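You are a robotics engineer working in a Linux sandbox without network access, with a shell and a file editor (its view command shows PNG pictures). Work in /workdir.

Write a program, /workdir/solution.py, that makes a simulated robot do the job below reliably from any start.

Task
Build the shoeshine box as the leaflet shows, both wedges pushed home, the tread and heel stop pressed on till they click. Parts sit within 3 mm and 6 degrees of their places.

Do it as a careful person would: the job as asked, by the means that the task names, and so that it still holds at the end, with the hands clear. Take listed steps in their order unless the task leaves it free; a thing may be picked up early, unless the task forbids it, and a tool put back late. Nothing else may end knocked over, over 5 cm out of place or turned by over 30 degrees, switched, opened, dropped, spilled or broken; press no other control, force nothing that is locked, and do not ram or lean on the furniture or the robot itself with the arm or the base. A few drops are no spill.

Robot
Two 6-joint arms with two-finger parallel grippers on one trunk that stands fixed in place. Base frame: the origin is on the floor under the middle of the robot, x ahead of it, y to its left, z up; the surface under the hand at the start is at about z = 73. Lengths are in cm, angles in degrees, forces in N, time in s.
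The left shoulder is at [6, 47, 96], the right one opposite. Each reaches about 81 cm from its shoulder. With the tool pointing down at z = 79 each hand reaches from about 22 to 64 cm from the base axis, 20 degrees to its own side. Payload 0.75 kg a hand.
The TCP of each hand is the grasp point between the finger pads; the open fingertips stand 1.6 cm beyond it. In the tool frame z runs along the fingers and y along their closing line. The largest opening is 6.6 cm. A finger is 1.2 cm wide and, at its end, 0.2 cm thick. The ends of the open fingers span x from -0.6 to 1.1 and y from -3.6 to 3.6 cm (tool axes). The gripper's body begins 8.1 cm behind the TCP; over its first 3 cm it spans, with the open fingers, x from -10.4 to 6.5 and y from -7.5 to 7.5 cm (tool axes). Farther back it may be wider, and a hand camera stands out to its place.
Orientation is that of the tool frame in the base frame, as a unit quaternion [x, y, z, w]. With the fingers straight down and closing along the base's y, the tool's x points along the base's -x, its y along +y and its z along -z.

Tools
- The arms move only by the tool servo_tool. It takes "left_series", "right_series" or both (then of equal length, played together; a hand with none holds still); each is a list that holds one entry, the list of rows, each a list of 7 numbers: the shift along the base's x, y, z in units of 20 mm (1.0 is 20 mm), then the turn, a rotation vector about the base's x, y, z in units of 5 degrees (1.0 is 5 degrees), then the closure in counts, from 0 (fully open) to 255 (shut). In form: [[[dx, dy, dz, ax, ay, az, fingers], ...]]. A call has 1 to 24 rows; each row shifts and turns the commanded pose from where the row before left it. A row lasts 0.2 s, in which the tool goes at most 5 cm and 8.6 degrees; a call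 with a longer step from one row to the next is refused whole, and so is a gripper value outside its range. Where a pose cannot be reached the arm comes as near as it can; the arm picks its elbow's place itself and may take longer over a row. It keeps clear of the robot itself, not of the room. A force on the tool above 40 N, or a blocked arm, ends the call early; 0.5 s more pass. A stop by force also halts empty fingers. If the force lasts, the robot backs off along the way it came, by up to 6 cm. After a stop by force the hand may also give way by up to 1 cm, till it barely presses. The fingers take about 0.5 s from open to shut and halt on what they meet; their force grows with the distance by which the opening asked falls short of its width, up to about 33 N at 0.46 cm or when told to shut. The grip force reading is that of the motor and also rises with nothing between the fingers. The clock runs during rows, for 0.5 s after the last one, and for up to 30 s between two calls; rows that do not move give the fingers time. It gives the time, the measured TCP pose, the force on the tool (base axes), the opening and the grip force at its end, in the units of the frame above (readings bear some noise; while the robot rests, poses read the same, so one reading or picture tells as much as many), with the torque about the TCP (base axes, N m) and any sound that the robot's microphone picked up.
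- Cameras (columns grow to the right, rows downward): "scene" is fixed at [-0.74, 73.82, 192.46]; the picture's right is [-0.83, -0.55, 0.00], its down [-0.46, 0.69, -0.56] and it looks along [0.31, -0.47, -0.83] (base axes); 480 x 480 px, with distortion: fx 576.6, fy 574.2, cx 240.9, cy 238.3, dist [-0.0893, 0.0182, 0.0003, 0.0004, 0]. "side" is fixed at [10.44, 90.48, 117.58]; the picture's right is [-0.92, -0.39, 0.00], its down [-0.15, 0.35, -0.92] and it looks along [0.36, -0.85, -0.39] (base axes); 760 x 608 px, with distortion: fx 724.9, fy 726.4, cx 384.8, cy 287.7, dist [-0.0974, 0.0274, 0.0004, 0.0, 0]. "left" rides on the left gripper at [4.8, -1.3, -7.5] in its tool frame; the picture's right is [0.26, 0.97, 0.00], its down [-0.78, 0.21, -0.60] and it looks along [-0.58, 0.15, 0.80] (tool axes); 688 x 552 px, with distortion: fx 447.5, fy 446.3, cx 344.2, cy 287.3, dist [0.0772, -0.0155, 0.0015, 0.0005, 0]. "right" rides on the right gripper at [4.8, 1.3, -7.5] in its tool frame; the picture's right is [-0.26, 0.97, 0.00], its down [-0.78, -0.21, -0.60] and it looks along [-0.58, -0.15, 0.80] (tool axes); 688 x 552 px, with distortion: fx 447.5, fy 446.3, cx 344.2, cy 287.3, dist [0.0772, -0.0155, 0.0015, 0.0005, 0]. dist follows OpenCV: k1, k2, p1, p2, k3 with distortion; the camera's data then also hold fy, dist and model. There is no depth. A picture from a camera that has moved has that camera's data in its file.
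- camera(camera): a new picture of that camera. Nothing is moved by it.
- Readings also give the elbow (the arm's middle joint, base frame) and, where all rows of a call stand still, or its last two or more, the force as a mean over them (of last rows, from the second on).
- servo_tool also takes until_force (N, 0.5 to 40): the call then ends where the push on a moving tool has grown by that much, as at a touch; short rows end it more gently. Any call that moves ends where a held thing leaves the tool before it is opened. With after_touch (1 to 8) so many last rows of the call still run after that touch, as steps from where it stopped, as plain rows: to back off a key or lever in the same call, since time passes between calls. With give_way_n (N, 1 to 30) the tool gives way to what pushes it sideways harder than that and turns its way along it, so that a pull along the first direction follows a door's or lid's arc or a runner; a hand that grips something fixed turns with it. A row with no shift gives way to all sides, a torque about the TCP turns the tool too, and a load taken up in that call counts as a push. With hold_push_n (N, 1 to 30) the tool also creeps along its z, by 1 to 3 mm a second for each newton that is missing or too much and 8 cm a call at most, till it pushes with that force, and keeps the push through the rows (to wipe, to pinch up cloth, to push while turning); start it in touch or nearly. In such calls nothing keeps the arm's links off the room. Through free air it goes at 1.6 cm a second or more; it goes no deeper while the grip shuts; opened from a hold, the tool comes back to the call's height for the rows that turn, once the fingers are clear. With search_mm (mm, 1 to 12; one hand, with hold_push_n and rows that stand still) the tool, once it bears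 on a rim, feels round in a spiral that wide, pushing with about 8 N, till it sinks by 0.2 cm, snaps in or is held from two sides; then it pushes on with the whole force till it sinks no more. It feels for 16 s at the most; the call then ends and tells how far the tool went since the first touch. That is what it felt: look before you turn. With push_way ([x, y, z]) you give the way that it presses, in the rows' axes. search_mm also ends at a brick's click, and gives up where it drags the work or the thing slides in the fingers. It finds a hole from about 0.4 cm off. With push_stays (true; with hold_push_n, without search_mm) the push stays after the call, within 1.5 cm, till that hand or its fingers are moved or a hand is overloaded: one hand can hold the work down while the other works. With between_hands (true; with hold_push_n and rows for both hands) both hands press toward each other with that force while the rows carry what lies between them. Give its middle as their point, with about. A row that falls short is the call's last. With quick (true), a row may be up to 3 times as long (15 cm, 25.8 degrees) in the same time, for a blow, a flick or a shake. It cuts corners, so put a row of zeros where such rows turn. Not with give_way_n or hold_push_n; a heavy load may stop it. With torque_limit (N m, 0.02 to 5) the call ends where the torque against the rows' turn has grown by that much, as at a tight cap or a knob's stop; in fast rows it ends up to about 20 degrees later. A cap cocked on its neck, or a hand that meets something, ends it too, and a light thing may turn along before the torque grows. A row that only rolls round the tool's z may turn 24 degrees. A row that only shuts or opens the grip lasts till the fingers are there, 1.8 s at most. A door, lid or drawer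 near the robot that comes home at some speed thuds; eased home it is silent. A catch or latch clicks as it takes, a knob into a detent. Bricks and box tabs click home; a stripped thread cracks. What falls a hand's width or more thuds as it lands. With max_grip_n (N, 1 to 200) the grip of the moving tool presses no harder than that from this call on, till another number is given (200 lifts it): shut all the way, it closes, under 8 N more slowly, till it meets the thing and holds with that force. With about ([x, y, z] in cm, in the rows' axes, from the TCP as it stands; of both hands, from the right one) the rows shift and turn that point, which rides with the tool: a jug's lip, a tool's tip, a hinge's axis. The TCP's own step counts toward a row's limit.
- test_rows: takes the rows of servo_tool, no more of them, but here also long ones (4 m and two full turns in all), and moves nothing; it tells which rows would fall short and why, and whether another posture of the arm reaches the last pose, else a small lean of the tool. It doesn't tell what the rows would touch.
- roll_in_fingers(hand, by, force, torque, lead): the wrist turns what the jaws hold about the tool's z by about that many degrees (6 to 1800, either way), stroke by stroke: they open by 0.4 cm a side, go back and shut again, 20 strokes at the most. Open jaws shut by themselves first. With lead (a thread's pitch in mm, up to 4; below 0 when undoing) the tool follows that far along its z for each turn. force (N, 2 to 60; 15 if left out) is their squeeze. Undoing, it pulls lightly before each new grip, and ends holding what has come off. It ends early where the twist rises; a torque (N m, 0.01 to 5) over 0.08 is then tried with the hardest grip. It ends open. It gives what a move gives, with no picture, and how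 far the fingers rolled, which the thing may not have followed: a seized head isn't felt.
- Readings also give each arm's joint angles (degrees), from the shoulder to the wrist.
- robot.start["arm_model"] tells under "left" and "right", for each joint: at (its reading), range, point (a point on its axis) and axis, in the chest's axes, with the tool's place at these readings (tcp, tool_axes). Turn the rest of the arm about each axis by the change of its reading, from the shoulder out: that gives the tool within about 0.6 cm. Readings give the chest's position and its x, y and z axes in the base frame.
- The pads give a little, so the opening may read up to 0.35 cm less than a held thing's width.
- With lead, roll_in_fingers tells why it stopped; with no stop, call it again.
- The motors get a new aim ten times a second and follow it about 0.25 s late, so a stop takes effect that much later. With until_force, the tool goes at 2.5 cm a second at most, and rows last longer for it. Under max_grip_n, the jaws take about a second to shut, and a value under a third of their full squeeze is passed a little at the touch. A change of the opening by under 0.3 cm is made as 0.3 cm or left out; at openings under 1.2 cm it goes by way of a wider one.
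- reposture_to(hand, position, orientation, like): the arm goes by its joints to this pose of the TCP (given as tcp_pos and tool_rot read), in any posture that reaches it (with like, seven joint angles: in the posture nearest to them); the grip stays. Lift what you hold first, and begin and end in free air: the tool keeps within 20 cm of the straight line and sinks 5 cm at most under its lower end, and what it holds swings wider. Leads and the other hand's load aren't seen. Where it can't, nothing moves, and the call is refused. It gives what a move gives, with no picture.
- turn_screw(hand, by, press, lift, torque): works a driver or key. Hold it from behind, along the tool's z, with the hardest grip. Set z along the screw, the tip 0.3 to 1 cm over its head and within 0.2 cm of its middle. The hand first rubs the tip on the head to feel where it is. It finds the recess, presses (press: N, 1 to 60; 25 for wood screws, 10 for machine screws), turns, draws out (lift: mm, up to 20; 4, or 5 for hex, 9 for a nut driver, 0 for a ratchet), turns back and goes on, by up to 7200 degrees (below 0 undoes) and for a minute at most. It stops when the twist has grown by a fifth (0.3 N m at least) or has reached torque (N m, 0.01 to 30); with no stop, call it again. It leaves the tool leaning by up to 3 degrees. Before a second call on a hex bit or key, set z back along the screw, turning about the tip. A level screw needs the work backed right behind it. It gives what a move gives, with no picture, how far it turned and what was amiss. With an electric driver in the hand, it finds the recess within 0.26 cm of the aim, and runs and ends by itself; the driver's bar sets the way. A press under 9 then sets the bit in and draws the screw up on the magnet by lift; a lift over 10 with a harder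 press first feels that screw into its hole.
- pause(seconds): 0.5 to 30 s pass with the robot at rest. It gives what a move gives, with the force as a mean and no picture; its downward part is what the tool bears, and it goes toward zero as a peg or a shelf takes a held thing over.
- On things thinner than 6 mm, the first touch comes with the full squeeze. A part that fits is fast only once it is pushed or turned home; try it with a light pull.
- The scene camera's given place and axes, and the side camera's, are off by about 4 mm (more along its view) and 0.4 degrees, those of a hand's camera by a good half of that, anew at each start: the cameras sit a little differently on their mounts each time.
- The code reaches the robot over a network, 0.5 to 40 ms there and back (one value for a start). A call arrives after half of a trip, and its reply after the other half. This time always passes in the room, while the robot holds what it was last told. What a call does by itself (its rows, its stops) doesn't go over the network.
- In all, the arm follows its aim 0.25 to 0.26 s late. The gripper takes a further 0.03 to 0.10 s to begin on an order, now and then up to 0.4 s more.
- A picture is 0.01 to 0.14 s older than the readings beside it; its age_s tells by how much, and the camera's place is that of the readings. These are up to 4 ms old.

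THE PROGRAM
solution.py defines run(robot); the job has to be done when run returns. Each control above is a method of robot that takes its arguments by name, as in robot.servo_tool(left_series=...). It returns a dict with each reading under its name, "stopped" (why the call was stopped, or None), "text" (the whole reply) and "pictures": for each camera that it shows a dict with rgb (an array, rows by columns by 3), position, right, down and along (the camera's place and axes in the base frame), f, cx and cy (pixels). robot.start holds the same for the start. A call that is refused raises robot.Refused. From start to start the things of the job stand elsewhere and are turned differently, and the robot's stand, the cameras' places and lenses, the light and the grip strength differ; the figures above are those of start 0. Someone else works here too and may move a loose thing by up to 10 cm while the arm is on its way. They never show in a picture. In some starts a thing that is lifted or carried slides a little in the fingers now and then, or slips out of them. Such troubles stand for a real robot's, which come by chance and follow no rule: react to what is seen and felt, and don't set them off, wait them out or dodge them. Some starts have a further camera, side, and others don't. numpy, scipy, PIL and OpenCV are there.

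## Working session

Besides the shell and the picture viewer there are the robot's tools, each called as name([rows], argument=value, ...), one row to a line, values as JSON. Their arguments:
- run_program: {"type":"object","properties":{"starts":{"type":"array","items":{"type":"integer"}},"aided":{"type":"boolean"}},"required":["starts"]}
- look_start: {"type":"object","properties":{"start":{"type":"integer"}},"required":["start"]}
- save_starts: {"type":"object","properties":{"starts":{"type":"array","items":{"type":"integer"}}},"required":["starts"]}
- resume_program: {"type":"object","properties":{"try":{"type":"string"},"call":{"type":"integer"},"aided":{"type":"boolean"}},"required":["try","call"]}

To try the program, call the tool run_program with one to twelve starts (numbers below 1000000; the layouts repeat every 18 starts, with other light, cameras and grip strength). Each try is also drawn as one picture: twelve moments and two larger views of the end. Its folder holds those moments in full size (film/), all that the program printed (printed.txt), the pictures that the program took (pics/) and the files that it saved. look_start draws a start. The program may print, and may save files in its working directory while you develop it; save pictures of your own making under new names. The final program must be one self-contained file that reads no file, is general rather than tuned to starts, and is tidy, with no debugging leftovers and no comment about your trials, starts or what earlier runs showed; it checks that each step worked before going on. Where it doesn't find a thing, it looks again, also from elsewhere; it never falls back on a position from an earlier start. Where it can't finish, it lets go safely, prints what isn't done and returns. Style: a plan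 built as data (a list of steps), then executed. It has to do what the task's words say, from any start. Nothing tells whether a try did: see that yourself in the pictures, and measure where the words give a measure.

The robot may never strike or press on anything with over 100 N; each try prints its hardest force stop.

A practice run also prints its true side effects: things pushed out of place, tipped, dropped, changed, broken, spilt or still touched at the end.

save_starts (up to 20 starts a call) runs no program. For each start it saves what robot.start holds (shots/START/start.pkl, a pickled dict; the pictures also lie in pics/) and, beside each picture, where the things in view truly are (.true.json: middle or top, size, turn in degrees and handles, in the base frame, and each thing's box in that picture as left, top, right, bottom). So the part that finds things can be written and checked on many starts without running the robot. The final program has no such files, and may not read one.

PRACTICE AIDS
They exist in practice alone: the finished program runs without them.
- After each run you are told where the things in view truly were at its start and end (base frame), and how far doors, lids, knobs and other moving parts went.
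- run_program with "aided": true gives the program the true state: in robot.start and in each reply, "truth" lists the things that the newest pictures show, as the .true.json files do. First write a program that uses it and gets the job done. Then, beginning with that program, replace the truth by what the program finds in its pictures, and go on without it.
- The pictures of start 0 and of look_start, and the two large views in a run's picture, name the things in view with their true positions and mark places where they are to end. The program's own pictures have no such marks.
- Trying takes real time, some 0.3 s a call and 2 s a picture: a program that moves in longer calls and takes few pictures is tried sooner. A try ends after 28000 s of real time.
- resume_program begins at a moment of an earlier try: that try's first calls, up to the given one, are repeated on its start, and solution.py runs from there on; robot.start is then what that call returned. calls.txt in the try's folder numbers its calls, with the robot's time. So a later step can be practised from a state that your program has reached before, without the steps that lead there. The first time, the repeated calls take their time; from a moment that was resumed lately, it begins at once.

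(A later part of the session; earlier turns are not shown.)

```bash
cd /workdir && cat src/60_assembly.py
```

```text
# ---------------------------------------------------------------- the box and its joints

SEATS = {
    FLOOR: [at()],
    END: [at(-11.5, 0, 1.7, 90), at(11.5, 0, 1.7, 90)],
    SIDE: [at(0, -6.2, 1.7), at(0, 6.2, 1.7)],
    DIVIDER: [at(-3.8, 0, 1.7, 90), at(3.8, 0, 1.7, 90)],
    BRIDGE: [at(0, 0, 15.2)],
    WEDGE: [at(12, 0, 16.6, 180), at(-12, 0, 16.6)],
    PILLAR: [at(5, 0, 16.6), at(-5, 0, 16.6)],
    FOOTREST: [at(0, 0, 20.0)],
    TREAD: [at(5, 0, 21.2)],
    HEEL: [at(-7.6, 0, 21.2, 90)],
}


@dataclass
class Joint:
    """How a kind of part goes in: onto which kind, touching it where, and along which way of its own.

    Counted back along that way from the seat, it hovers at clear, meets its mate at entry and is let go at rest.
    """
    onto: Kind
    touches: list
    clear: float
    entry: float
    rest: float = 0.0
    spare: float = 0.3
    way: np.ndarray = field(default_factory=lambda: -Z)


JOINTS = {
    END: Joint(FLOOR, [(3.5, 0, 0), (-3.5, 0, 0)], 3.2, 1.2),
    SIDE: Joint(END, [(11.5, 0, 3.5), (-11.5, 0, 3.5)], 9.0, 3.5),
    DIVIDER: Joint(SIDE, [(6.2, 0, 3.5), (-6.2, 0, 3.5)], 9.0, 3.5),
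    BRIDGE: Joint(END, [(11.5, 0, 4.0), (-11.5, 0, 4.0)], 6.3, 4.2),
    WEDGE: Joint(END, [(0.5, 0, 0.5)], 4.7, 2.9, 0.4, 1.0, X),
    PILLAR: Joint(BRIDGE, [(0, 0, 0)], 3.1, 1.1),
    FOOTREST: Joint(PILLAR, [(5, 0, 0.5), (-5, 0, 0.5)], 3.1, 1.1),
    TREAD: Joint(FOOTREST, [(2.2, 0, 0), (-2.2, 0, 0)], 2.8, 0.8, spare=0.6),
    HEEL: Joint(FOOTREST, [(1.3, 0, 0), (-1.3, 0, 0)], 2.8, 0.8, spare=0.6),
}


def mates(shop, kind, seat):
    """For each touch of a part in this seat, the part of the box that it touches there."""
    built = [thing for thing in shop.box if thing.kind is JOINTS[kind].onto]
    return [min(built, key=lambda thing: np.linalg.norm(thing.seat[:3, 3] - point))
            for point in carry(seat, JOINTS[kind].touches)]


def target(shop, kind, seat):
    """The pose in which a part fits its mates as they truly stand."""
    touches, met = carry(seat, JOINTS[kind].touches), mates(shop, kind, seat)
    frames = [mate.pose @ inverse(mate.seat) for mate in met]
    points = np.array([carry(pose, point) for pose, point in zip(frames, touches)])
    yaw = heading(frames[0])
    if met[0] is not met[-1]:
        is_now, should = (np.degrees(np.arctan2(*(p[0] - p[1])[1::-1])) for p in (points, touches))
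        yaw = is_now - should
    return frame(place=points.mean(0)) @ at(yaw=yaw) @ frame(place=-touches.mean(0)) @ seat


def drawn_back(kind, pose, far):
    """A part's pose so far before its seat. One that slides in sideways is kept a little above its bed."""
    way = JOINTS[kind].way
    return pose @ frame(place=-far * way + (1 + way[2]) * np.clip(0.1 * (far - 0.3), 0, 0.25) * Z)


def approach(kind, pose):
    """Where a part that belongs in a pose is let go, and the shifts from there that it passes on the way."""
    joint = JOINTS[kind]
    rest, *before = (drawn_back(kind, pose, far) for far in (joint.rest, joint.entry, joint.clear))
    return rest, [stop[:3, 3] - rest[:3, 3] for stop in before]


def beside(kind, pose, goal):
    """How far each touch of a part lies from its place, in the part's axes."""
    return (carry(pose, JOINTS[kind].touches) - carry(goal, JOINTS[kind].touches)) @ goal[:3, :3]


def sits(kind, off):
    joint = JOINTS[kind]
    return (np.abs(off) < 0.35 + np.abs(joint.way) * (joint.rest + joint.spare - 0.35)).all()


def seated(shop, seat):
    return next((thing for thing in shop.box if thing.seat is seat), None)


# ---------------------------------------------------------------- getting the floor to where both hands can work

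def foreseen(shop, part):
    """Where a loose part will go, its shifts on the way, and the things that will stand around by then."""
    kind, earlier = part.kind, list(SEATS)[:list(SEATS).index(part.kind)]
    free = [shop.site @ seat for seat in SEATS[kind] if not seated(shop, seat)]
    alike = sorted(shop.loose(kind), key=lambda thing: -thing.middle[1])
    pose = sorted(free, key=lambda pose: -pose[1, 3])[min(alike.index(part), len(free) - 1)]
    built = [Thing(other, shop.site @ seat) for other in earlier for seat in SEATS[other]]
    return *approach(kind, pose), built + [thing for thing in shop.scene.but(part) if thing.kind not in earlier]


def move_aside(shop, part, waiting=()):
    note("move aside", part.kind.name, part.middle)
    bring_within_reach(shop, part, *foreseen(shop, part), waiting)


def drags(start, site):
    """Ways to slide the floor to a site, as equally many poses each: turning early, late, and either way round."""
    steps, ways = np.linspace(0, 1, 13), []
    swing = wrapped(heading(site) - heading(start), 180)
    for angle, early in itertools.product((swing, swing - 180 * np.sign(swing))[:1 + (abs(swing) > 70)], (0.5, 0.1, 0.9)):
        turned, moved = (np.interp(steps, (0, 0.5, 1), (0, share, 1)) for share in (early, 1 - early))
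        ways.append(at(*(start[:2, 3] + moved[:, None] * (site - start)[:2, 3]).T, TABLE, heading(start) + turned * angle))
    return np.array(ways)


def best_drag(shop, floor, way, things):
    """The cost, arm and grasp for sliding the floor along a way by the strip beyond a slot, and how far that goes."""
    best = (np.inf, None, None, 0)
    for arm in shop.arms:
        first = hold_costs(shop.scene, arm, STRIP_GRASPS, way[:1], [], things)[0] + [grasp.cost for grasp in STRIP_GRASPS]
        choices = [STRIP_GRASPS[g] for g in np.argsort(first)[:40]]
        along = np.maximum.accumulate(hold_costs(shop.scene, arm, choices, way[::2], [], things)) + [g.cost for g in choices]
        costs = (along + 3 * np.arange(len(along))[::-1, None])[2:]
        last, g = np.unravel_index(costs.argmin(), costs.shape)
        best = min(best, (costs[last, g], arm, choices[g], 2 * last + 5), key=lambda option: option[0])
    return best


def bridge_lane(shop, site):
    """The best place for the bridge to wait, between the site and the robot."""
    fixed = table_plan(shop.scene.of(RACK, TRAY, SIDE))
    lanes = [Thing(BRIDGE, at(max(27.3, shop.scene.surroundings.edge + 3.3), y, TABLE, 90)) for y in site[1, 3] + np.arange(-12, 13)]
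    return min(lanes, key=lambda lane: abs(lane.middle[1] - site[1, 3]) / 4 + 20 * max(1.5 - fixed(lane.skin).min(), 0)
               + sum(part.kind.reach / 2 for part in shop.loose(*SMALL_KINDS, FOOTREST) if gap_between([part], [lane]) < 1))


def choose_site(shop, bother):
    """Picks the place for the box, for easy reach and with few parts in the way. Returns the floor's way there.

    The bother is the cost of moving the floor at all.
    """
    floor, surroundings, solid = shop.needed(FLOOR)[0], shop.scene.surroundings, shop.scene.of(RACK, TRAY, SIDE, DIVIDER, END)
    fixed, rim, options = table_plan(solid), FLOOR.skin[FLOOR.skin[:, 2] > 1][::4], []
    loose = [(part.kind, part.skin[::len(part.kind.skin) // 40 + 1]) for part in shop.loose(*SMALL_KINDS, BRIDGE, FOOTREST)]
    nearest = max(41, surroundings.edge + 16.8)
    grid = itertools.product(np.arange(nearest, 50), np.arange(-4, 9), (86, 91, 96))
    for x, y, yaw in [(*floor.pose[:2, 3], heading(floor.pose) % 180), *grid]:
        ways = drags(floor.pose, at(x, y, TABLE, yaw))
        points = carry(ways, rim)
        tight = np.minimum(fixed(points), surroundings.distance(points) + 0.5).min(2)
        costs = (((x - 38) / 2.7) ** 2 + ((y - 2.5) / 2.7) ** 2 + ((yaw - 91) / 5) ** 2 + max(0.8 * (x - 43) - y, 0) ** 2
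                 + 2 * np.maximum(2 - tight[:, -1], 0) ** 2 + bother * bool(options) + 0.1 * np.arange(len(ways))
                 + 40 * np.maximum(np.minimum(tight[:, 0] - 0.3, 1.0) - tight.min(1), 0))
        evicts = np.zeros(len(ways), bool)
        for kind, skin in loose:
            gaps = (np.abs(carry(inverse(ways), skin)[..., :2]) - FLOOR.half[:2]).max(-1).min(-1)
            crowded = (gaps.min(1) < np.minimum(gaps[:, 0] - 0.2, 0.8)) | (gaps[:, -1] < 1.2)
            if kind is BRIDGE:
                evicts = crowded = crowded | (np.abs(carry(inverse(ways[0, -1]), skin.mean(0))[:2]) < (19, 13.2)).all()
                costs = costs + crowded * (2.5 + 40 * np.maximum(nearest - 9.7 - points[..., 0].min((1, 2)), 0) + 40 * (x < nearest))
            costs = costs + 1.5 * crowded
        options += zip(costs, ways, evicts)
    best = (np.inf,)
    for cost, way, evicts in sorted(options, key=lambda option: option[0])[:25]:
        if cost < best[0] - 1:
            moves = apart(way[0], way[-1])[0] + apart(way[0], way[-1])[1] > 1.5
            best = min(best, (cost + (best_drag(shop, floor, way, solid)[0] if moves else 0), way, evicts), key=lambda option: option[0])
    if np.isinf(best[0]):
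        raise Trouble("no hand can drag the floor")
    cost, way, evicts = best
    shop.site = at(*way[-1, :2, 3], TABLE, heading(way[-1]) % 180)
    shop.reserved = [Thing(FLOOR, pose) for pose in way] + [bridge_lane(shop, shop.site)] * int(evicts)
    note("site", cost, shop.site[:2, 3], heading(shop.site), "from", floor.pose[:2, 3], heading(floor.pose), "to", heading(way[-1]), evicts)
    return way


def in_the_way(shop, cleared):
    """The next loose part that has to be moved before the floor goes to its site, if any."""
    swept, now = table_plan(shop.reserved[1:]), table_plan(shop.reserved[:1])
    for part in shop.loose(*SMALL_KINDS) + shop.loose(FOOTREST):
        gap = swept(part.skin).min()
        if gap < max(min(0.7, now(part.skin).min() - 0.3), 0.1):
            return part
        if gap < 10 and part not in cleared and part.kind is not FOOTREST:
            cleared.append(part)
            if taking_cost(shop, part, foreseen(shop, part)[2]) > min(taking_cost(shop, part, shop.scene.but(part)), 30) + 3:
                return part
    bridge = shop.needed(BRIDGE)[0]
    if shop.reserved[-1].kind is BRIDGE and (bridge not in cleared or table_plan(shop.reserved[1:-1])(bridge.skin).min() < 0.1):
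        cleared.append(bridge)
        return bridge
    return None


def drag(shop, floor, way):
    cost, arm, grasp, count = best_drag(shop, floor, way, shop.scene.but(floor))
    if np.isinf(cost):
        near = sorted(shop.loose(*SMALL_KINDS), key=lambda part: table_plan(shop.reserved)(part.middle))
        if not near:
            raise Trouble("no hand can drag the floor")
        return move_aside(shop, near[0])
    note(" drag", arm.side, cost, count, (floor.pose @ grasp.pose)[:3, 2:].T.ravel())
    shop.reach_for(arm, floor, grasp)
    tools = np.vstack([between(a, b, 0.6, 2) for a, b in zip(way, way[1:count])]) @ inverse(way[0]) @ arm.tool
    try:
        shop.rig.follow(arm, arm.solve(tools), dwell=2)
        lag = (tools[-1] - arm.tool)[:3, 3] * (1, 1, 0)
        shop.rig.slide(arm, shifted(tools[-1], lag.clip(-2, 2)), 0.4)
        shop.rig.slide(arm, arm.tool)
    finally:
        shop.let_go(arm)
        floor.pose = at(*floor.pose[:2, 3], TABLE, heading(floor.pose))
    shop.inspect(floor, 7)


def lay_floor(shop):
    """Clears a site that both hands reach well and drags the floor there."""
    floor, bridge, cleared, bother = shop.needed(FLOOR)[0], shop.needed(BRIDGE)[0], [], 3
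    empty_hands(shop)
    shop.inspect(floor)
    for _ in range(16):
        way = choose_site(shop, bother)
        if taking_cost(shop, bridge, []) > 8:
            shop.inspect(bridge)
            loosen(shop, bridge)
        elif part := in_the_way(shop, cleared):
            move_aside(shop, part)
        elif sum(apart(way[0], way[-1])) > 1.5:
            drag(shop, floor, way)
            bother *= 1.6
        else:
            floor.pose, floor.seat, shop.reserved = shop.site, SEATS[FLOOR][0], []
            return
    raise Trouble("the floor does not get to its site")


# ---------------------------------------------------------------- putting parts into their seats

DITHER = np.array([(0, 0), (0, 0), (1, 0), (-1, 0), (0, 1), (0, -1), (1, 1), (-1, -1), (1, -1), (-1, 1)]) * 0.1


def measure_box(shop, views, own=(), groups=(), shift=0.25):
    """Measures the box as a whole, and then some of its parts each on its own."""
    whole = Group([thing for thing in shop.box if not any(thing in group.things for group in groups)],
                  lying(shift, 3 * shift, 0.05, 0.1))
    shop.measure(views, [whole, *groups])
    if shop.has_moved(views, whole, lying(1.5, 5, 0.01, 0.01)):
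        shop.measure(views, [whole, *groups])
    if whole.support < 0.35:
        raise Trouble("the box is not where it was")
    singles = [Group([thing], lying(0.06, 0.4, 0.04, 0.3)) for thing in own]
    shop.measure(views, singles + [Group(g.things, g.spread / 3) for g in groups], 4)


class Insertion:
    """Guides the part that an arm holds into its seat, while the other hand watches."""

    BITE = 0.33

    def __init__(self, shop, arm, seat):
        self.shop, self.rig, self.arm, self.seat, self.part = shop, shop.rig, arm, seat, arm.held
        self.kind, self.joint, self.eye = arm.held.kind, JOINTS[arm.held.kind], shop.rig.other(arm)
        self.mates, self.aside = list(dict.fromkeys(mates(shop, self.kind, seat))), np.zeros(3)

    @property
    def goal(self):
        return target(self.shop, self.kind, self.seat)

    @property
    def tip(self):
        return carry(self.part.pose, np.mean(self.joint.touches, 0))

    @property
    def lefts(self):
        """How far each touch of the part still is from its place."""
        return -beside(self.kind, self.part.pose, self.goal) @ self.joint.way

    @property
    def left(self):
        return self.lefts.mean()

    @property
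    def off(self):
        """How far the part's touches lie beside their way."""
        return beside(self.kind, self.part.pose, drawn_back(self.kind, self.goal, self.left))

    def tool_at(self, far):
        return drawn_back(self.kind, self.goal, far) @ frame(place=self.aside) @ inverse(self.arm.grasp)

    def hover(self, far):
        return self.tool_at(far)

    def dip(self):
        self.rig.slide(self.arm, self.tool_at(self.joint.entry - 0.5), 0.2)

    def draw_back(self, far):
        self.rig.slide(self.arm, shifted(self.arm.tool, (self.left - far) * self.goal[:3, :3] @ self.joint.way), 0.5)

    def watch(self, views, count, shift):
        shop, arm = self.shop, self.arm
        shop.check_grip(arm)
        mouth = carry(drawn_back(self.kind, self.goal, self.joint.entry), np.mean(self.joint.touches, 0))
        last = self.tool_at(self.joint.rest)
        views = shop.look(self.eye, [self.part, *self.mates], mouth, count, [*views, shop.picture(arm)],
                          spared=arm.solve(np.array([last, backed(last)])))
        held = shop.in_hand(arm, shift, 12 * shift)
        measure_box(shop, views, self.mates, [held], shift)
        if shop.has_slid(arm, views, held.support):
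            measure_box(shop, views, self.mates, [shop.in_hand(arm, 0.1, 1.2)], shift)
        note("  seen", self.left, self.off.ravel())
        return views

    def astray(self, tool):
        """How far the part's touches lie beside where they would be with the tool in a pose."""
        off = beside(self.kind, self.part.pose, tool @ self.arm.grasp)
        return np.abs(off * (1 - np.abs(self.joint.way))).max()

    def enter(self):
        """Feels for the mouth of the joint, with a new look after each miss."""
        arm, joint, near = self.arm, self.joint, self.joint.entry + 0.4
        views = self.watch([], 2, 0.22)
        self.rig.settle(arm, self.hover(joint.clear), self.tip, (0.15, 0.15, 0.3))
        for attempt, aside in enumerate(DITHER):
            self.aside = np.r_[aside, 0] if joint.way[2] else np.r_[0, aside]
            self.rig.settle(arm, self.hover(near), self.tip, (0.08, 0.08, 0.2), 0.8)
            earlier = [] if attempt else views
            self.watch([*earlier, self.shop.picture(self.eye)], min(attempt, 1), 0.12 if attempt else 0.08)
            if self.astray(self.hover(near)) > 0.06:
                self.rig.settle(arm, self.hover(near), self.tip, (0.05, 0.05, 0.2))
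            note("  mouth", self.left, self.off.ravel())
            self.dip()
            note("  pecked", self.left, self.off.ravel(), self.rig.reply[arm.side + "_wrist_force"])
            if self.left < joint.entry - self.BITE and not self.caught() and self.push_in():
                return
            self.draw_back(near)
        raise Trouble(f"the {self.kind.name} does not go in")

    def caught(self):
        """Says whether a long part has gone in at one end only and swung in the fingers. That swing is taken back."""
        if np.ptp(self.joint.touches, axis=0).max() < 9:
            return False
        self.watch([self.shop.picture(self.eye)], 0, 0.12)
        if np.ptp(self.lefts) < 0.35 or self.lefts.max() < self.joint.entry - 0.25:
            return False
        note("  CAUGHT", self.lefts)
        self.rig.slide(self.arm, self.tool_at(self.lefts.max()), 0.2)
        return True

    def push_in(self):
        """Pushes on in short steps, and says whether the part got to where it is let go."""
        stalls, rest = 0, self.joint.rest
        while self.left > rest + 0.06 and stalls < 2:
            before = self.left
            self.rig.slide(self.arm, self.tool_at(max(before - 0.9, rest - 0.25 - 0.2 * stalls)), 0.3)
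            note("  pushed", self.left, self.off.ravel(), self.rig.reply[self.arm.side + "_wrist_force"])
            stalls += self.left > before - 0.1
        return self.left < rest + max(self.joint.spare, 0.4 * (self.joint.entry - rest))

    def run(self):
        self.shop.travel(self.arm, self.hover(self.joint.clear))
        try:
            self.enter()
        except Trouble:
            self.draw_back(self.joint.clear)
            raise
        self.rig.slide(self.arm, self.arm.tool)
        self.part.seat = self.seat
        self.shop.let_go(self.arm)


class SlantedInsertion(Insertion):
    """An end board's tab has no lead-in across its thickness. So the board is held aslant, one edge of the tab
    is dipped into the slot and laid against its wall, and the board is raised upright along that wall."""

    BITE, SLANT, SLACK = 0.2, 20, 0.33
    STOPS = [(0.2, 0.33, 1.0), (0.22, -0.1, 0.92), (0.4, -0.3, 0.75), (0.62, -0.45, 0.55)]

    def __init__(self, shop, arm, seat):
        super().__init__(shop, arm, seat)
        self.wall = min((1, -1), key=self.cost)

    def cost(self, wall):
        poses = np.array([self.slanted(wall, depth, self.SLACK, 1) for depth in (-2, 0.2)])
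        costs = hold_costs(self.shop.scene, self.arm, [self.arm.hold], poses, [], self.shop.scene.but(self.part))
        return costs.max()

    def slanted(self, wall, depth, slack, share):
        """The board's pose with its tab so deep in the slot and so far from a wall, at a share of the whole slant."""
        over_wall = frame(turn(X, -wall * share * self.SLANT), self.aside + wall * (0.66 - slack) * Y)
        return self.goal @ over_wall @ at(0, -wall * 0.6, self.joint.entry - depth)

    def hover(self, far):
        return self.slanted(self.wall, self.joint.entry - far, self.SLACK, 1) @ inverse(self.arm.grasp)

    def dip(self):
        stops = [self.slanted(self.wall, *stop) @ inverse(self.arm.grasp) for stop in self.STOPS]
        self.rig.settle(self.arm, stops[0], self.tip, (0.15, 0.15, 0.08), 0.25, 2)
        note("  dipped", twist_to(stops[0] @ self.arm.grasp, self.part.pose))
        path = [self.rig.line(self.arm, end, 0.2, start) for start, end in zip(stops, stops[1:])]
        self.rig.follow(self.arm, np.vstack(path), dwell=2)


def misfit(shop, part, count=2):
    """Looks at a part in the box, and returns for each of its touches how far that is from its place.

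    If the part does not show, that is unknown, and the next look for it starts from its place.
    """
    joint, eye = JOINTS[part.kind], max(shop.arms, key=lambda arm: np.linalg.norm(arm.tool[:3, 3] - part.middle))
    views = shop.look(eye, [part], part.middle, count, [shop.picture(arm) for arm in shop.arms])
    group = Group([part], spread(part.pose, 0.12 + 0.15 * np.abs(joint.way), np.full(3, 8 / max(part.kind.reach, 4))))
    measure_box(shop, views, groups=[group])
    goal = target(shop, part.kind, part.seat)
    off = beside(part.kind, part.pose, goal)
    note(" MISFIT", part.kind.name, off.ravel(), spin_of(goal[:3, :3].T @ part.pose[:3, :3]), group.support)
    if group.support < 0.42:
        part.pose, off = goal, off * np.nan
    return off


def mount(shop, kind, seat):
    """Takes a loose part of this kind and puts it into its seat."""
    pose, shifts = approach(kind, target(shop, kind, seat))
    arm = next((arm for arm in shop.arms if arm.held and arm.held.kind is kind and hold_costs(
        shop.scene, arm, [arm.hold], pose[None], shifts, shop.scene.but(arm.held)).max() < SHUNNED), None)
    empty_hands(shop, arm)
    if arm is None:
        part = min(shop.needed(kind), key=lambda thing: min(best_transfer(shop, thing, pose, shifts).cost, 50)
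                   + 0.05 * np.linalg.norm(thing.middle - pose[:3, 3]))
        transfer = bring_within_reach(shop, part, pose, shifts)
        pick_up(shop, part, transfer, pose)
        arm = transfer.arm
    part = arm.held
    (SlantedInsertion if kind is END else Insertion)(shop, arm, seat).run()
    if not sits(kind, misfit(shop, part)) and not sits(kind, misfit(shop, part, 3)):
        part.seat = None
        raise Trouble(f"the {kind.name} does not sit right")


def adopt(shop):
    """Counts those loose parts to the box that have fallen into their seats."""
    for kind, joint in JOINTS.items():
        for seat, part in itertools.product(SEATS[kind], shop.loose(kind)):
            if len(shop.built(joint.onto)) == joint.onto.count and not seated(shop, seat) and part.seat is None:
                goal = target(shop, kind, seat)
                pose = min(part.pose @ kind.twins, key=lambda twin: apart(twin, goal)[1])
                if all(arm.held is not part for arm in shop.arms) and apart(pose, goal)[1] < 10 and sits(kind, beside(kind, pose, goal)):
                    part.pose, part.seat = pose, seat
```

```bash
cd /workdir && cat src/70_plan.py src/65_pressing.py src/55_making_room.py
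```

```text
# ---------------------------------------------------------------- the plan

@dataclass
class Step:
    name: str
    do: callable
    done: callable


def mounting(kind):
    return [Step(f"put in the {kind.name}" + f" no. {k + 1}" * (kind.count > 1),
                 lambda shop, seat=seat: mount(shop, kind, seat),
                 lambda shop, seat=seat: seated(shop, seat)) for k, seat in enumerate(SEATS[kind])]


def pressing(name, do, *kinds):
    return Step(name, do, lambda shop: sum(part.home for part in shop.built(*kinds)) == sum(kind.count for kind in kinds))


PLAN = [
    Step("find the kit", Workshop.first_survey, lambda shop: shop.scene.surroundings),
    Step("lay the floor ready", lay_floor, lambda shop: shop.box),
    *mounting(END),
    *mounting(SIDE),
    *mounting(DIVIDER),
    *mounting(BRIDGE),
    *mounting(WEDGE),
    pressing("push the wedges home", drive_wedges, WEDGE),
    *mounting(PILLAR),
    *mounting(FOOTREST),
    *mounting(TREAD),
    *mounting(HEEL),
    pressing("press on the tread and the heel stop", click_on, TREAD, HEEL),
]
PATIENCE = 4


def execute(shop):
    """Does the first step that is not done, again and again. After trouble it takes stock and tries anew."""
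    failures, last = dict.fromkeys([step.name for step in PLAN], 0), None
    while step := next((step for step in PLAN if not step.done(shop)), None):
        checkpoint(shop, step.name)
        try:
            if last and shop.scene.surroundings:
                shop.take_stock(last.missing)
                adopt(shop)
            else:
                step.do(shop)
            last = None
        except Trouble as trouble:
            print(f"{step.name}: {trouble}")
            note(traceback.format_exc(-4))
            failures[step.name], last = failures[step.name] + 1, trouble
            if failures[step.name] > PATIENCE:
                return


def withdraw(shop):
    """Puts down whatever is still held, and takes the hands away."""
    for arm in shop.arms * 2:
        with suppress(Trouble):
            if arm.held and not arm.slipped:
                put_away(shop, arm)
        with suppress(Trouble):
            shop.park(arm)


def run(robot):
    shop = Workshop(robot)
    try:
        execute(shop)
    finally:
        withdraw(shop)
    for step in PLAN:
        if not step.done(shop):
            print("not done:", step.name)


# ---------------------------------------------------------------- pressing parts home

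TOPS = {TREAD: (0, 0, 0.8), HEEL: (0, 0, 1.4)}


@dataclass
class Push:
    """A hand that pushes a part along a way, from the pose in which it begins to."""
    arm: Arm
    part: Thing
    start: np.ndarray
    way: np.ndarray

    @property
    def gone(self):
        return (carry(self.arm.tool, TIP * Z) - carry(self.start, TIP * Z)) @ self.way


def lean_on(rig, pushes, forces, enough):
    """Pushes with both hands at once, with one force after the other, till that is enough; then eases off."""
    try:
        for force in forces:
            aims = {push.arm: [push.arm.aim_to_push(shifted(push.start, push.gone * push.way), force * push.way)] * 3
                    for push in pushes}
            short = rig.play(aims)
            note("  lean", force, [round(p.gone, 2) for p in pushes], [(carry(p.arm.tool, TIP * Z) - carry(p.start, TIP * Z)) for p in pushes], [rig.reply[p.arm.side + "_wrist_force"] for p in pushes], short)
            if short or enough():
                break
    finally:
        rig.play({push.arm: [push.arm.aim_for(push.arm.q)] * 3 for push in pushes})


def left_to_right(parts):
    return sorted(parts, key=lambda part: -part.middle[1])


def drive_wedges(shop):
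    """Takes a wedge in each hand and pushes them toward each other till they bind, so that the box stays where it is."""
    rig, wedges, pushes, travels = shop.rig, left_to_right(shop.built(WEDGE)), [], []
    choices = [grasp for grasp in GRASPS[WEDGE] if grasp.width == 1.0]
    for arm in shop.arms:
        shop.park(arm)
    try:
        for arm, wedge in zip(shop.arms, wedges):
            other, home = rig.other(arm), target(shop, WEDGE, wedge.seat)
            way = home[:3, 0]
            shift = ((home - wedge.pose)[:3, 3] @ way + 0.3) * way
            costs = hold_costs(shop.scene, arm, choices, wedge.pose[None], [shift], shop.scene.things)[0]
            postures = arm.solve(wedge.pose @ np.array([grasp.pose for grasp in choices]))
            costs[~(ball_gap(bulk(arm, postures), bulk(other, other.q)) > 3)] = np.inf
            if np.isinf(costs.min()):
                raise Trouble("no hand gets at the wedge")
            shop.reach_for(arm, wedge, choices[costs.argmin()])
            pushes.append(Push(arm, wedge, arm.tool, way))
            travels.append((home - wedge.pose)[:3, 3] @ way)
        note(" travels", travels)
        for push, travel in zip(pushes, travels):
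            rig.slide(push.arm, shifted(push.start, max(travel, 0) * push.way), 0.2)
        lean_on(rig, pushes, (2, 3, 4, 4, 4), lambda: sum(push.gone for push in pushes) > sum(travels) + 0.45)
    finally:
        for push in pushes:
            shop.let_go(push.arm)
    for wedge in wedges:
        wedge.home = misfit(shop, wedge)[0, 0] > -0.05
    if not all(wedge.home for wedge in wedges):
        raise Trouble("the wedges are not home")


def click_on(shop):
    """Presses on the tread and the heel stop at once with shut fingertips, so that the footrest stays level."""
    rig, parts, pushes, obstacle = shop.rig, left_to_right(shop.built(TREAD, HEEL)), [], None
    for arm, part in zip(shop.arms, parts):
        shop.park(arm)
        start = best_poke(shop.scene, arm, part, carry(part.pose, TOPS[part.kind]), -Z, -0.3 * Z, obstacle)[1]
        if start is None:
            raise Trouble(f"no fingertip gets at the {part.kind.name}")
        pushes.append(Push(arm, part, start, -Z))
        obstacle = bulk(arm, arm.solve(np.array([start, backed(start, 5.5)]))).reshape(-1, 4)
        note(" poke", arm.side, start[:3, 2], start[:3, 1], arm.solve(start))
    for push in pushes:
        rig.grip(push.arm, 0)
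        shop.travel(push.arm, backed(push.start, 5.5), 0.5)
    for push in pushes:
        rig.settle(push.arm, shifted(push.start, 0.6 * Z), within=(0.12, 0.12, 0.15), step=0.8)
    try:
        rig.play({push.arm: push.arm.aims_along(rig.line(push.arm, push.start, 0.2), 1) for push in pushes})
        lean_on(rig, pushes, (5, 10, 15, 20, 24, 28, 28, 31, 31, 34, 34, 37, 37, 40), lambda: rig.snaps >= len(parts))
    finally:
        rig.play({push.arm: push.arm.aims_along(rig.line(push.arm, shifted(push.start, Z), 0.4), 1) for push in pushes})
        for push in pushes:
            rig.slide(push.arm, backed(push.arm.tool), 0.8)
    for part in parts:
        part.home = misfit(shop, part)[:, 2].mean() < (0.2 if rig.snaps >= len(parts) else 0.03)
    if not all(part.home for part in parts):
        raise Trouble("the tread or the heel stop is not home")


# ---------------------------------------------------------------- moving loose parts about

EASY_ENOUGH = 16
PUT_DOWN = {HEEL: [(90, 0), (112, 2), (180, 0)], PILLAR: [(0, 0), (90, 5)], TREAD: [(0, 3)],
            END: [(0, 4), (90, 8)], SIDE: [(0, 0), (90, 8)], DIVIDER: [(0, 0), (90, 8)]}


def transfer_costs(shop, arm, kind, pose, shifts, things, choices=None):
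    """For each grasp, the cost of holding a part in a pose, and the twin of that pose in which it is least."""
    poses = pose @ kind.twins
    costs = hold_costs(shop.scene, arm, choices or GRASPS[kind], poses, shifts, things)
    return costs.min(0), poses[costs.argmin(0)]


@dataclass
class Transfer:
    """A way to move a part: the poses in which the grasp takes it and gives it."""
    cost: float = np.inf
    arm: Arm = None
    grasp: Grasp = None
    start: np.ndarray = None
    end: np.ndarray = None


def best_transfer(shop, part, pose, shifts, around=None):
    """The cheapest way to bring a part to a pose, with these things around."""
    kind, best = part.kind, Transfer()
    around = shop.scene.but(part) if around is None else around
    legs = ((part.pose, [LIFT * Z], around + [part]), (pose, shifts, around + [Thing(kind, pose)]))
    for arm in shop.arms:
        rough = sum(transfer_costs(shop, arm, kind, p, s, None)[0] for p, s, _ in legs) + [g.cost for g in GRASPS[kind]]
        choices = [GRASPS[kind][k] for k in np.argsort(rough)[:2400 // len(kind.twins)] if rough[k] < best.cost]
        if choices:
            (taking, starts), (giving, ends) = (transfer_costs(shop, arm, kind, *leg, choices) for leg in legs)
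            costs = taking + giving + [grasp.cost for grasp in choices]
            g = costs.argmin()
            if costs[g] < best.cost:
                best = Transfer(costs[g], arm, choices[g], starts[g], ends[g])
    return best


def pick_up(shop, part, transfer, pose):
    """Takes a part, and names its pose so that the transfer ends with it in this pose."""
    part.pose = transfer.start
    note(" grasp", transfer.arm.side, part.kind.name, transfer.cost, transfer.grasp.width, (transfer.start @ transfer.grasp.pose)[:3, 2], (transfer.end @ transfer.grasp.pose)[:3, 2], transfer.arm.solve(transfer.end @ transfer.grasp.pose))
    shop.take(transfer.arm, part, transfer.grasp)
    twin = inverse(transfer.end) @ pose
    part.pose, transfer.arm.grasp = part.pose @ twin, transfer.arm.grasp @ twin


def gap_between(things, others):
    skin = np.vstack([thing.skin for thing in things])
    return min((other.distance(skin).min() for other in others), default=np.inf)


def free_places(shop, part):
    """Poses in which a part can be put down safely and out of the way, and a cost for each."""
    kind, random, count = part.kind, np.random.default_rng(0), 12000
    others = shop.scene.but(part) + [ghost for ghost in shop.reserved if ghost.kind is not kind]
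    rolls, dislike = random.choice(PUT_DOWN.get(kind, [(0, 0)]), count).T
    rests = {roll: kind.resting(turn(X, roll)) for roll in set(rolls)}
    yaws = np.where(np.arange(count) % 2, random.uniform(0, 360, count), 90 * random.integers(0, 4, count))
    poses = at(*random.uniform((23, -50), (62, 45), (count, 2)).T, 0, yaws) @ np.array([rests[roll] for roll in rolls])
    points = carry(poses, np.vstack([kind.skin[::len(kind.skin) // 20 + 1], kind.hull[::len(kind.hull) // 24 + 1]]))
    plan, surroundings = table_plan(others), shop.scene.surroundings
    gap = plan(points).min(1)
    kept = np.flatnonzero((gap > 1.3) & (table_plan([], surroundings.top)(points).min(1) > 0.3))[:500]
    points = carry(poses[kept], np.vstack([kind.skin, (kind.skin + kind.middle) / 2]))
    gap[kept] = plan(points).min(1)
    kept = kept[(gap[kept] > 1.3) & (surroundings.distance(points).min(1) > 1)]
    stands = [Thing(kind, tray.pose @ at(-4.5, -4, 2.4, yaw)) for tray in shop.scene.of(TRAY) if kind is TREAD
              for yaw in (0, 20, 70, 90, 110, 160)]
    own = [thing.pose for thing in stands + shop.reserved if thing.kind is kind
           and gap_between([thing], [other for other in others if other.kind is not TRAY]) > 0.7]
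    return (np.vstack([poses[kept], np.reshape(own, (-1, 4, 4))]),
            np.r_[dislike[kept] + 1.2 * np.maximum(4 - gap[kept], 0), np.zeros(len(own))])


def rough_costs(shop, kind, places, leg):
    """For each place, about what it costs to move a part between there and the pose of a leg."""
    totals = [np.full(len(places), np.inf)]
    for arm in shop.arms:
        costs = transfer_costs(shop, arm, kind, *leg)[0] + [grasp.cost for grasp in GRASPS[kind]]
        kept = [g for g in np.argsort(costs)[:70] if np.isfinite(costs[g])]
        for twin in kind.twins[::len(kind.twins) // 8 + 1] if kept and len(places) else ():
            held = hold_costs(shop.scene, arm, [GRASPS[kind][g] for g in kept], places @ twin, [])
            totals.append((held + costs[kept]).min(1))
    return np.min(totals, 0)


def best_stop(shop, part, pose, shifts, then):
    """The best place to put a part down, such that it can be brought from there to a pose with things then around.

    Returns the whole cost, the transfer to that place, and the place.
    """
    kind, (places, cramped) = part.kind, free_places(shop, part)
    rough = (cramped + rough_costs(shop, kind, places, (part.pose, [LIFT * Z], shop.scene.things))
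             + np.minimum(rough_costs(shop, kind, places, (pose, shifts, then)), 40))
    best = (np.inf, None, None)
    for _ in range(min(len(places), 24)):
        k = rough.argmin()
        if not rough[k] < best[0] - 1:
            break
        first = best_transfer(shop, part, places[k], [3 * Z])
        if first.arm:
            second = best_transfer(shop, Thing(kind, places[k]), pose, shifts, then)
            best = min(best, (cramped[k] + first.cost + min(second.cost, 40), first, places[k]), key=lambda b: b[0])
        rough += 3 * (np.abs(places - places[k])[:, :3].max((1, 2)) < 1.2)
        rough[k] = np.inf
    return best


def put_away(shop, arm):
    """Sets down what an arm holds, on the best free place that it reaches with the grasp that it has."""
    part, scene = arm.held, shop.scene
    places, cramped = free_places(shop, part)
    poses, cramped = (places[:, None] @ part.kind.twins).reshape(-1, 4, 4), np.repeat(cramped, len(part.kind.twins))
    held = [arm.hold]
    costs = hold_costs(scene, arm, held, poses, [])[:, 0] + cramped + np.linalg.norm(poses[:, :3, 3] - part.middle, axis=1) / 10
    some = np.argsort(costs)[:100]
    costs = costs[some] + hold_costs(scene, arm, held, poses[some], [], scene.but(part))[:, 0]
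    if np.isinf(costs.min(initial=np.inf)):
        raise Trouble(f"there is no place to put the {part.kind.name} down")
    shop.set_down(arm, poses[some[costs.argmin()]])


def empty_hands(shop, but=None):
    for arm in shop.arms:
        if arm.held and arm is not but:
            put_away(shop, arm)


def first_touch(part, point, way):
    line = point - np.arange(part.kind.reach, 0, -0.05)[:, None] * way
    return line[np.argmax(part.distance(line) < 0.05)]


def best_rake(shop, part):
    """The best way to slide a part into the open, by a push from behind or with the fingertips on top of it.

    Returns the arm, its pose at the touch, the way it comes, the shift, and the small parts that are in the way.
    """
    small = [other for other in shop.loose(*SMALL_KINDS) if other is not part and other not in lying_on(shop, part)]
    solid, firm = shop.scene.but(part, *small, *lying_on(shop, part)), table_plan([], shop.scene.surroundings.top)
    across = part.pose[:3, 1] if abs(part.pose[2, 1]) < 0.7 else part.pose[:3, 2]
    ways = [unit(across * (s, s, 0)) for s in (1, -1)] if part.kind.reach > 5 else turn(Z, np.arange(0, 360, 30)) @ X
    options, best = [], (np.inf,)
    for way, far in itertools.product(ways, (1.5, 2.2, 3, 4.5, 6, 9, 13)):
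        moved = [Thing(part.kind, shifted(part.pose, way * far * k / 3)) for k in (1, 2, 3)]
        if gap_between(moved, solid) > min(0.5, gap_between([part], solid) - 0.1) and firm(moved[-1].middle) > min(2, firm(part.middle) - 0.4):
            hit = [other for other in small if gap_between(moved, [other]) < min(0.5, gap_between([part], [other]) - 0.1)]
            short = Thing(part.kind, shifted(part.pose, way * (far - 0.6)))
            after = max(taking_cost(shop, there, solid + [other for other in small if other not in hit]) for there in (short, moved[-1]))
            options.append((after + far / 3 + 4 * len(hit), way, far, hit))
    for cost, way, far, hit in sorted(options, key=lambda option: option[0]):
        touches = [(first_touch(part, np.r_[part.middle[:2], part.skin[:, 2].min() + 0.6], way), way, 0)]
        if part.kind.reach > 5 and np.ptp(part.skin[:, 2]) < 2:
            touches.append((first_touch(part, part.middle, -Z), -Z, 5))
        for arm, (point, coming, dislike) in itertools.product(shop.arms, touches):
            if cost + dislike < best[0]:
                poke, pose = best_poke(shop.scene, arm, part, point, coming, way * far)
                best = min(best, (cost + dislike + poke, arm, pose, coming, way * far, hit), key=lambda option: option[0])
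    return best[1:]


def rake(shop, part, arm, pose, coming, shift):
    note(" rake", part.kind.name, arm.side, coming, shift)
    rig, start, riders = shop.rig, shifted(pose, -1.2 * coming), lying_on(shop, part)
    pressed = shifted(pose, 0.3 * coming * Z)
    rig.grip(arm, 0)
    shop.travel(arm, backed(start))
    rig.settle(arm, start, within=(0.2, 0.2, 0.12), step=0.7)
    rig.follow(arm, np.vstack([rig.line(arm, pressed, 0.3), rig.line(arm, shifted(pressed, shift), 0.3, pressed)]), dwell=2)
    note("  raked", twist_to(shifted(pressed, shift), arm.tool), rig.reply[arm.side + "_wrist_force"])
    rig.slide(arm, shifted(arm.tool, -0.9 * coming), 0.4)
    rig.slide(arm, backed(arm.tool), 0.8)
    for thing in [part, *riders]:
        thing.pose = shifted(thing.pose, shift)


def lying_on(shop, thing):
    return [other for other in shop.loose() if other is not thing and other.middle[2] > thing.middle[2] + 0.2
            and gap_between([other], [thing]) < 0.3]


def taking_cost(shop, part, around):
    return min(transfer_costs(shop, arm, part.kind, part.pose, [LIFT * Z], around + [part])[0].min() for arm in shop.arms)


def hindrance(shop, part, waiting):
    """A loose neighbour that keeps the hands from a part, if there is one."""
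    near = [other for other in shop.loose(*SMALL_KINDS, FOOTREST, BRIDGE)
            if other not in (part, *waiting) and gap_between([other], [part]) < 8]
    near.sort(key=lambda other: gap_between([other], [part]) + other.kind.reach / 5)
    now = min(taking_cost(shop, part, shop.scene.but(part)), 30)
    for gone in [[other] for other in near] + [near]:
        if gone and taking_cost(shop, part, shop.scene.but(part, *gone)) < now - 1:
            return gone[0]
    return None


def loosen(shop, part, waiting=()):
    """Makes one move that helps the hands to get at a part: takes a neighbour away, or rakes the part out."""
    neighbour = hindrance(shop, part, waiting)
    push = None if neighbour and neighbour.kind.reach <= part.kind.reach else best_rake(shop, part)
    if push and not push[-1]:
        rake(shop, part, *push[:-1])
        shop.inspect(part, 5)
    elif push or neighbour:
        move_aside(shop, push[-1][0] if push else neighbour, (*waiting, part))
    else:
        raise Trouble(f"no hand gets at the {part.kind.name}")


def draw_rack_out(shop, part):
    """Slides the rack a little, once at most, if a board in it stands too near the robot to be taken well."""
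    rack = shop.scene.of(RACK)[0]
    way, riders = rack.pose[:3, 1], lying_on(shop, rack)
    shift = 2.5 * way
    if shop.rack_drawn or part not in riders:
        return
    if taking_cost(shop, part, []) < taking_cost(shop, Thing(part.kind, shifted(part.pose, shift)), []) + 5:
        return
    moved, others = Thing(RACK, shifted(rack.pose, shift)), shop.scene.but(rack, *riders)
    cheek = carry(rack.pose, np.array([0, CHEEKS[-8][0], 2.2]))
    cost, pose, arm = min(((*best_poke(shop.scene, arm, rack, cheek, way, shift), arm) for arm in shop.arms), key=lambda p: p[0])
    note(" rack", cost, gap_between([moved], others))
    if np.isfinite(cost) and gap_between([moved], others) > 0.2:
        shop.rack_drawn = True
        rake(shop, rack, arm, pose, way, shift)
        shop.inspect(part, 3)


def bring_within_reach(shop, part, pose, shifts, then=None, waiting=()):
    """Uncovers a part and moves it about till one grasp can bring it to a pose. Returns that transfer.

    Given the things that will stand around then, the part is only put in a good place for that.
    """
    if part in waiting:
        raise Trouble(f"the {part.kind.name} is hemmed in")
    for other in lying_on(shop, part):
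        move_aside(shop, other, (*waiting, part))
    shop.inspect(part)
    draw_rack_out(shop, part)
    for _ in range(7):
        direct = Transfer() if then else best_transfer(shop, part, pose, shifts)
        if direct.cost < EASY_ENOUGH:
            return direct
        cost, transfer, place = best_stop(shop, part, pose, shifts, then or shop.scene.but(part))
        note(" direct", direct.cost, "stop", cost, place is not None and place[:3, 3])
        if direct.cost < cost + 4:
            return direct
        if not transfer:
            loosen(shop, part, waiting)
            continue
        pick_up(shop, part, transfer, place)
        shop.set_down(transfer.arm, place)
        shop.inspect(part, 3)
        if then:
            return None
    raise Trouble(f"no grasp takes the {part.kind.name} where it has to go")
```

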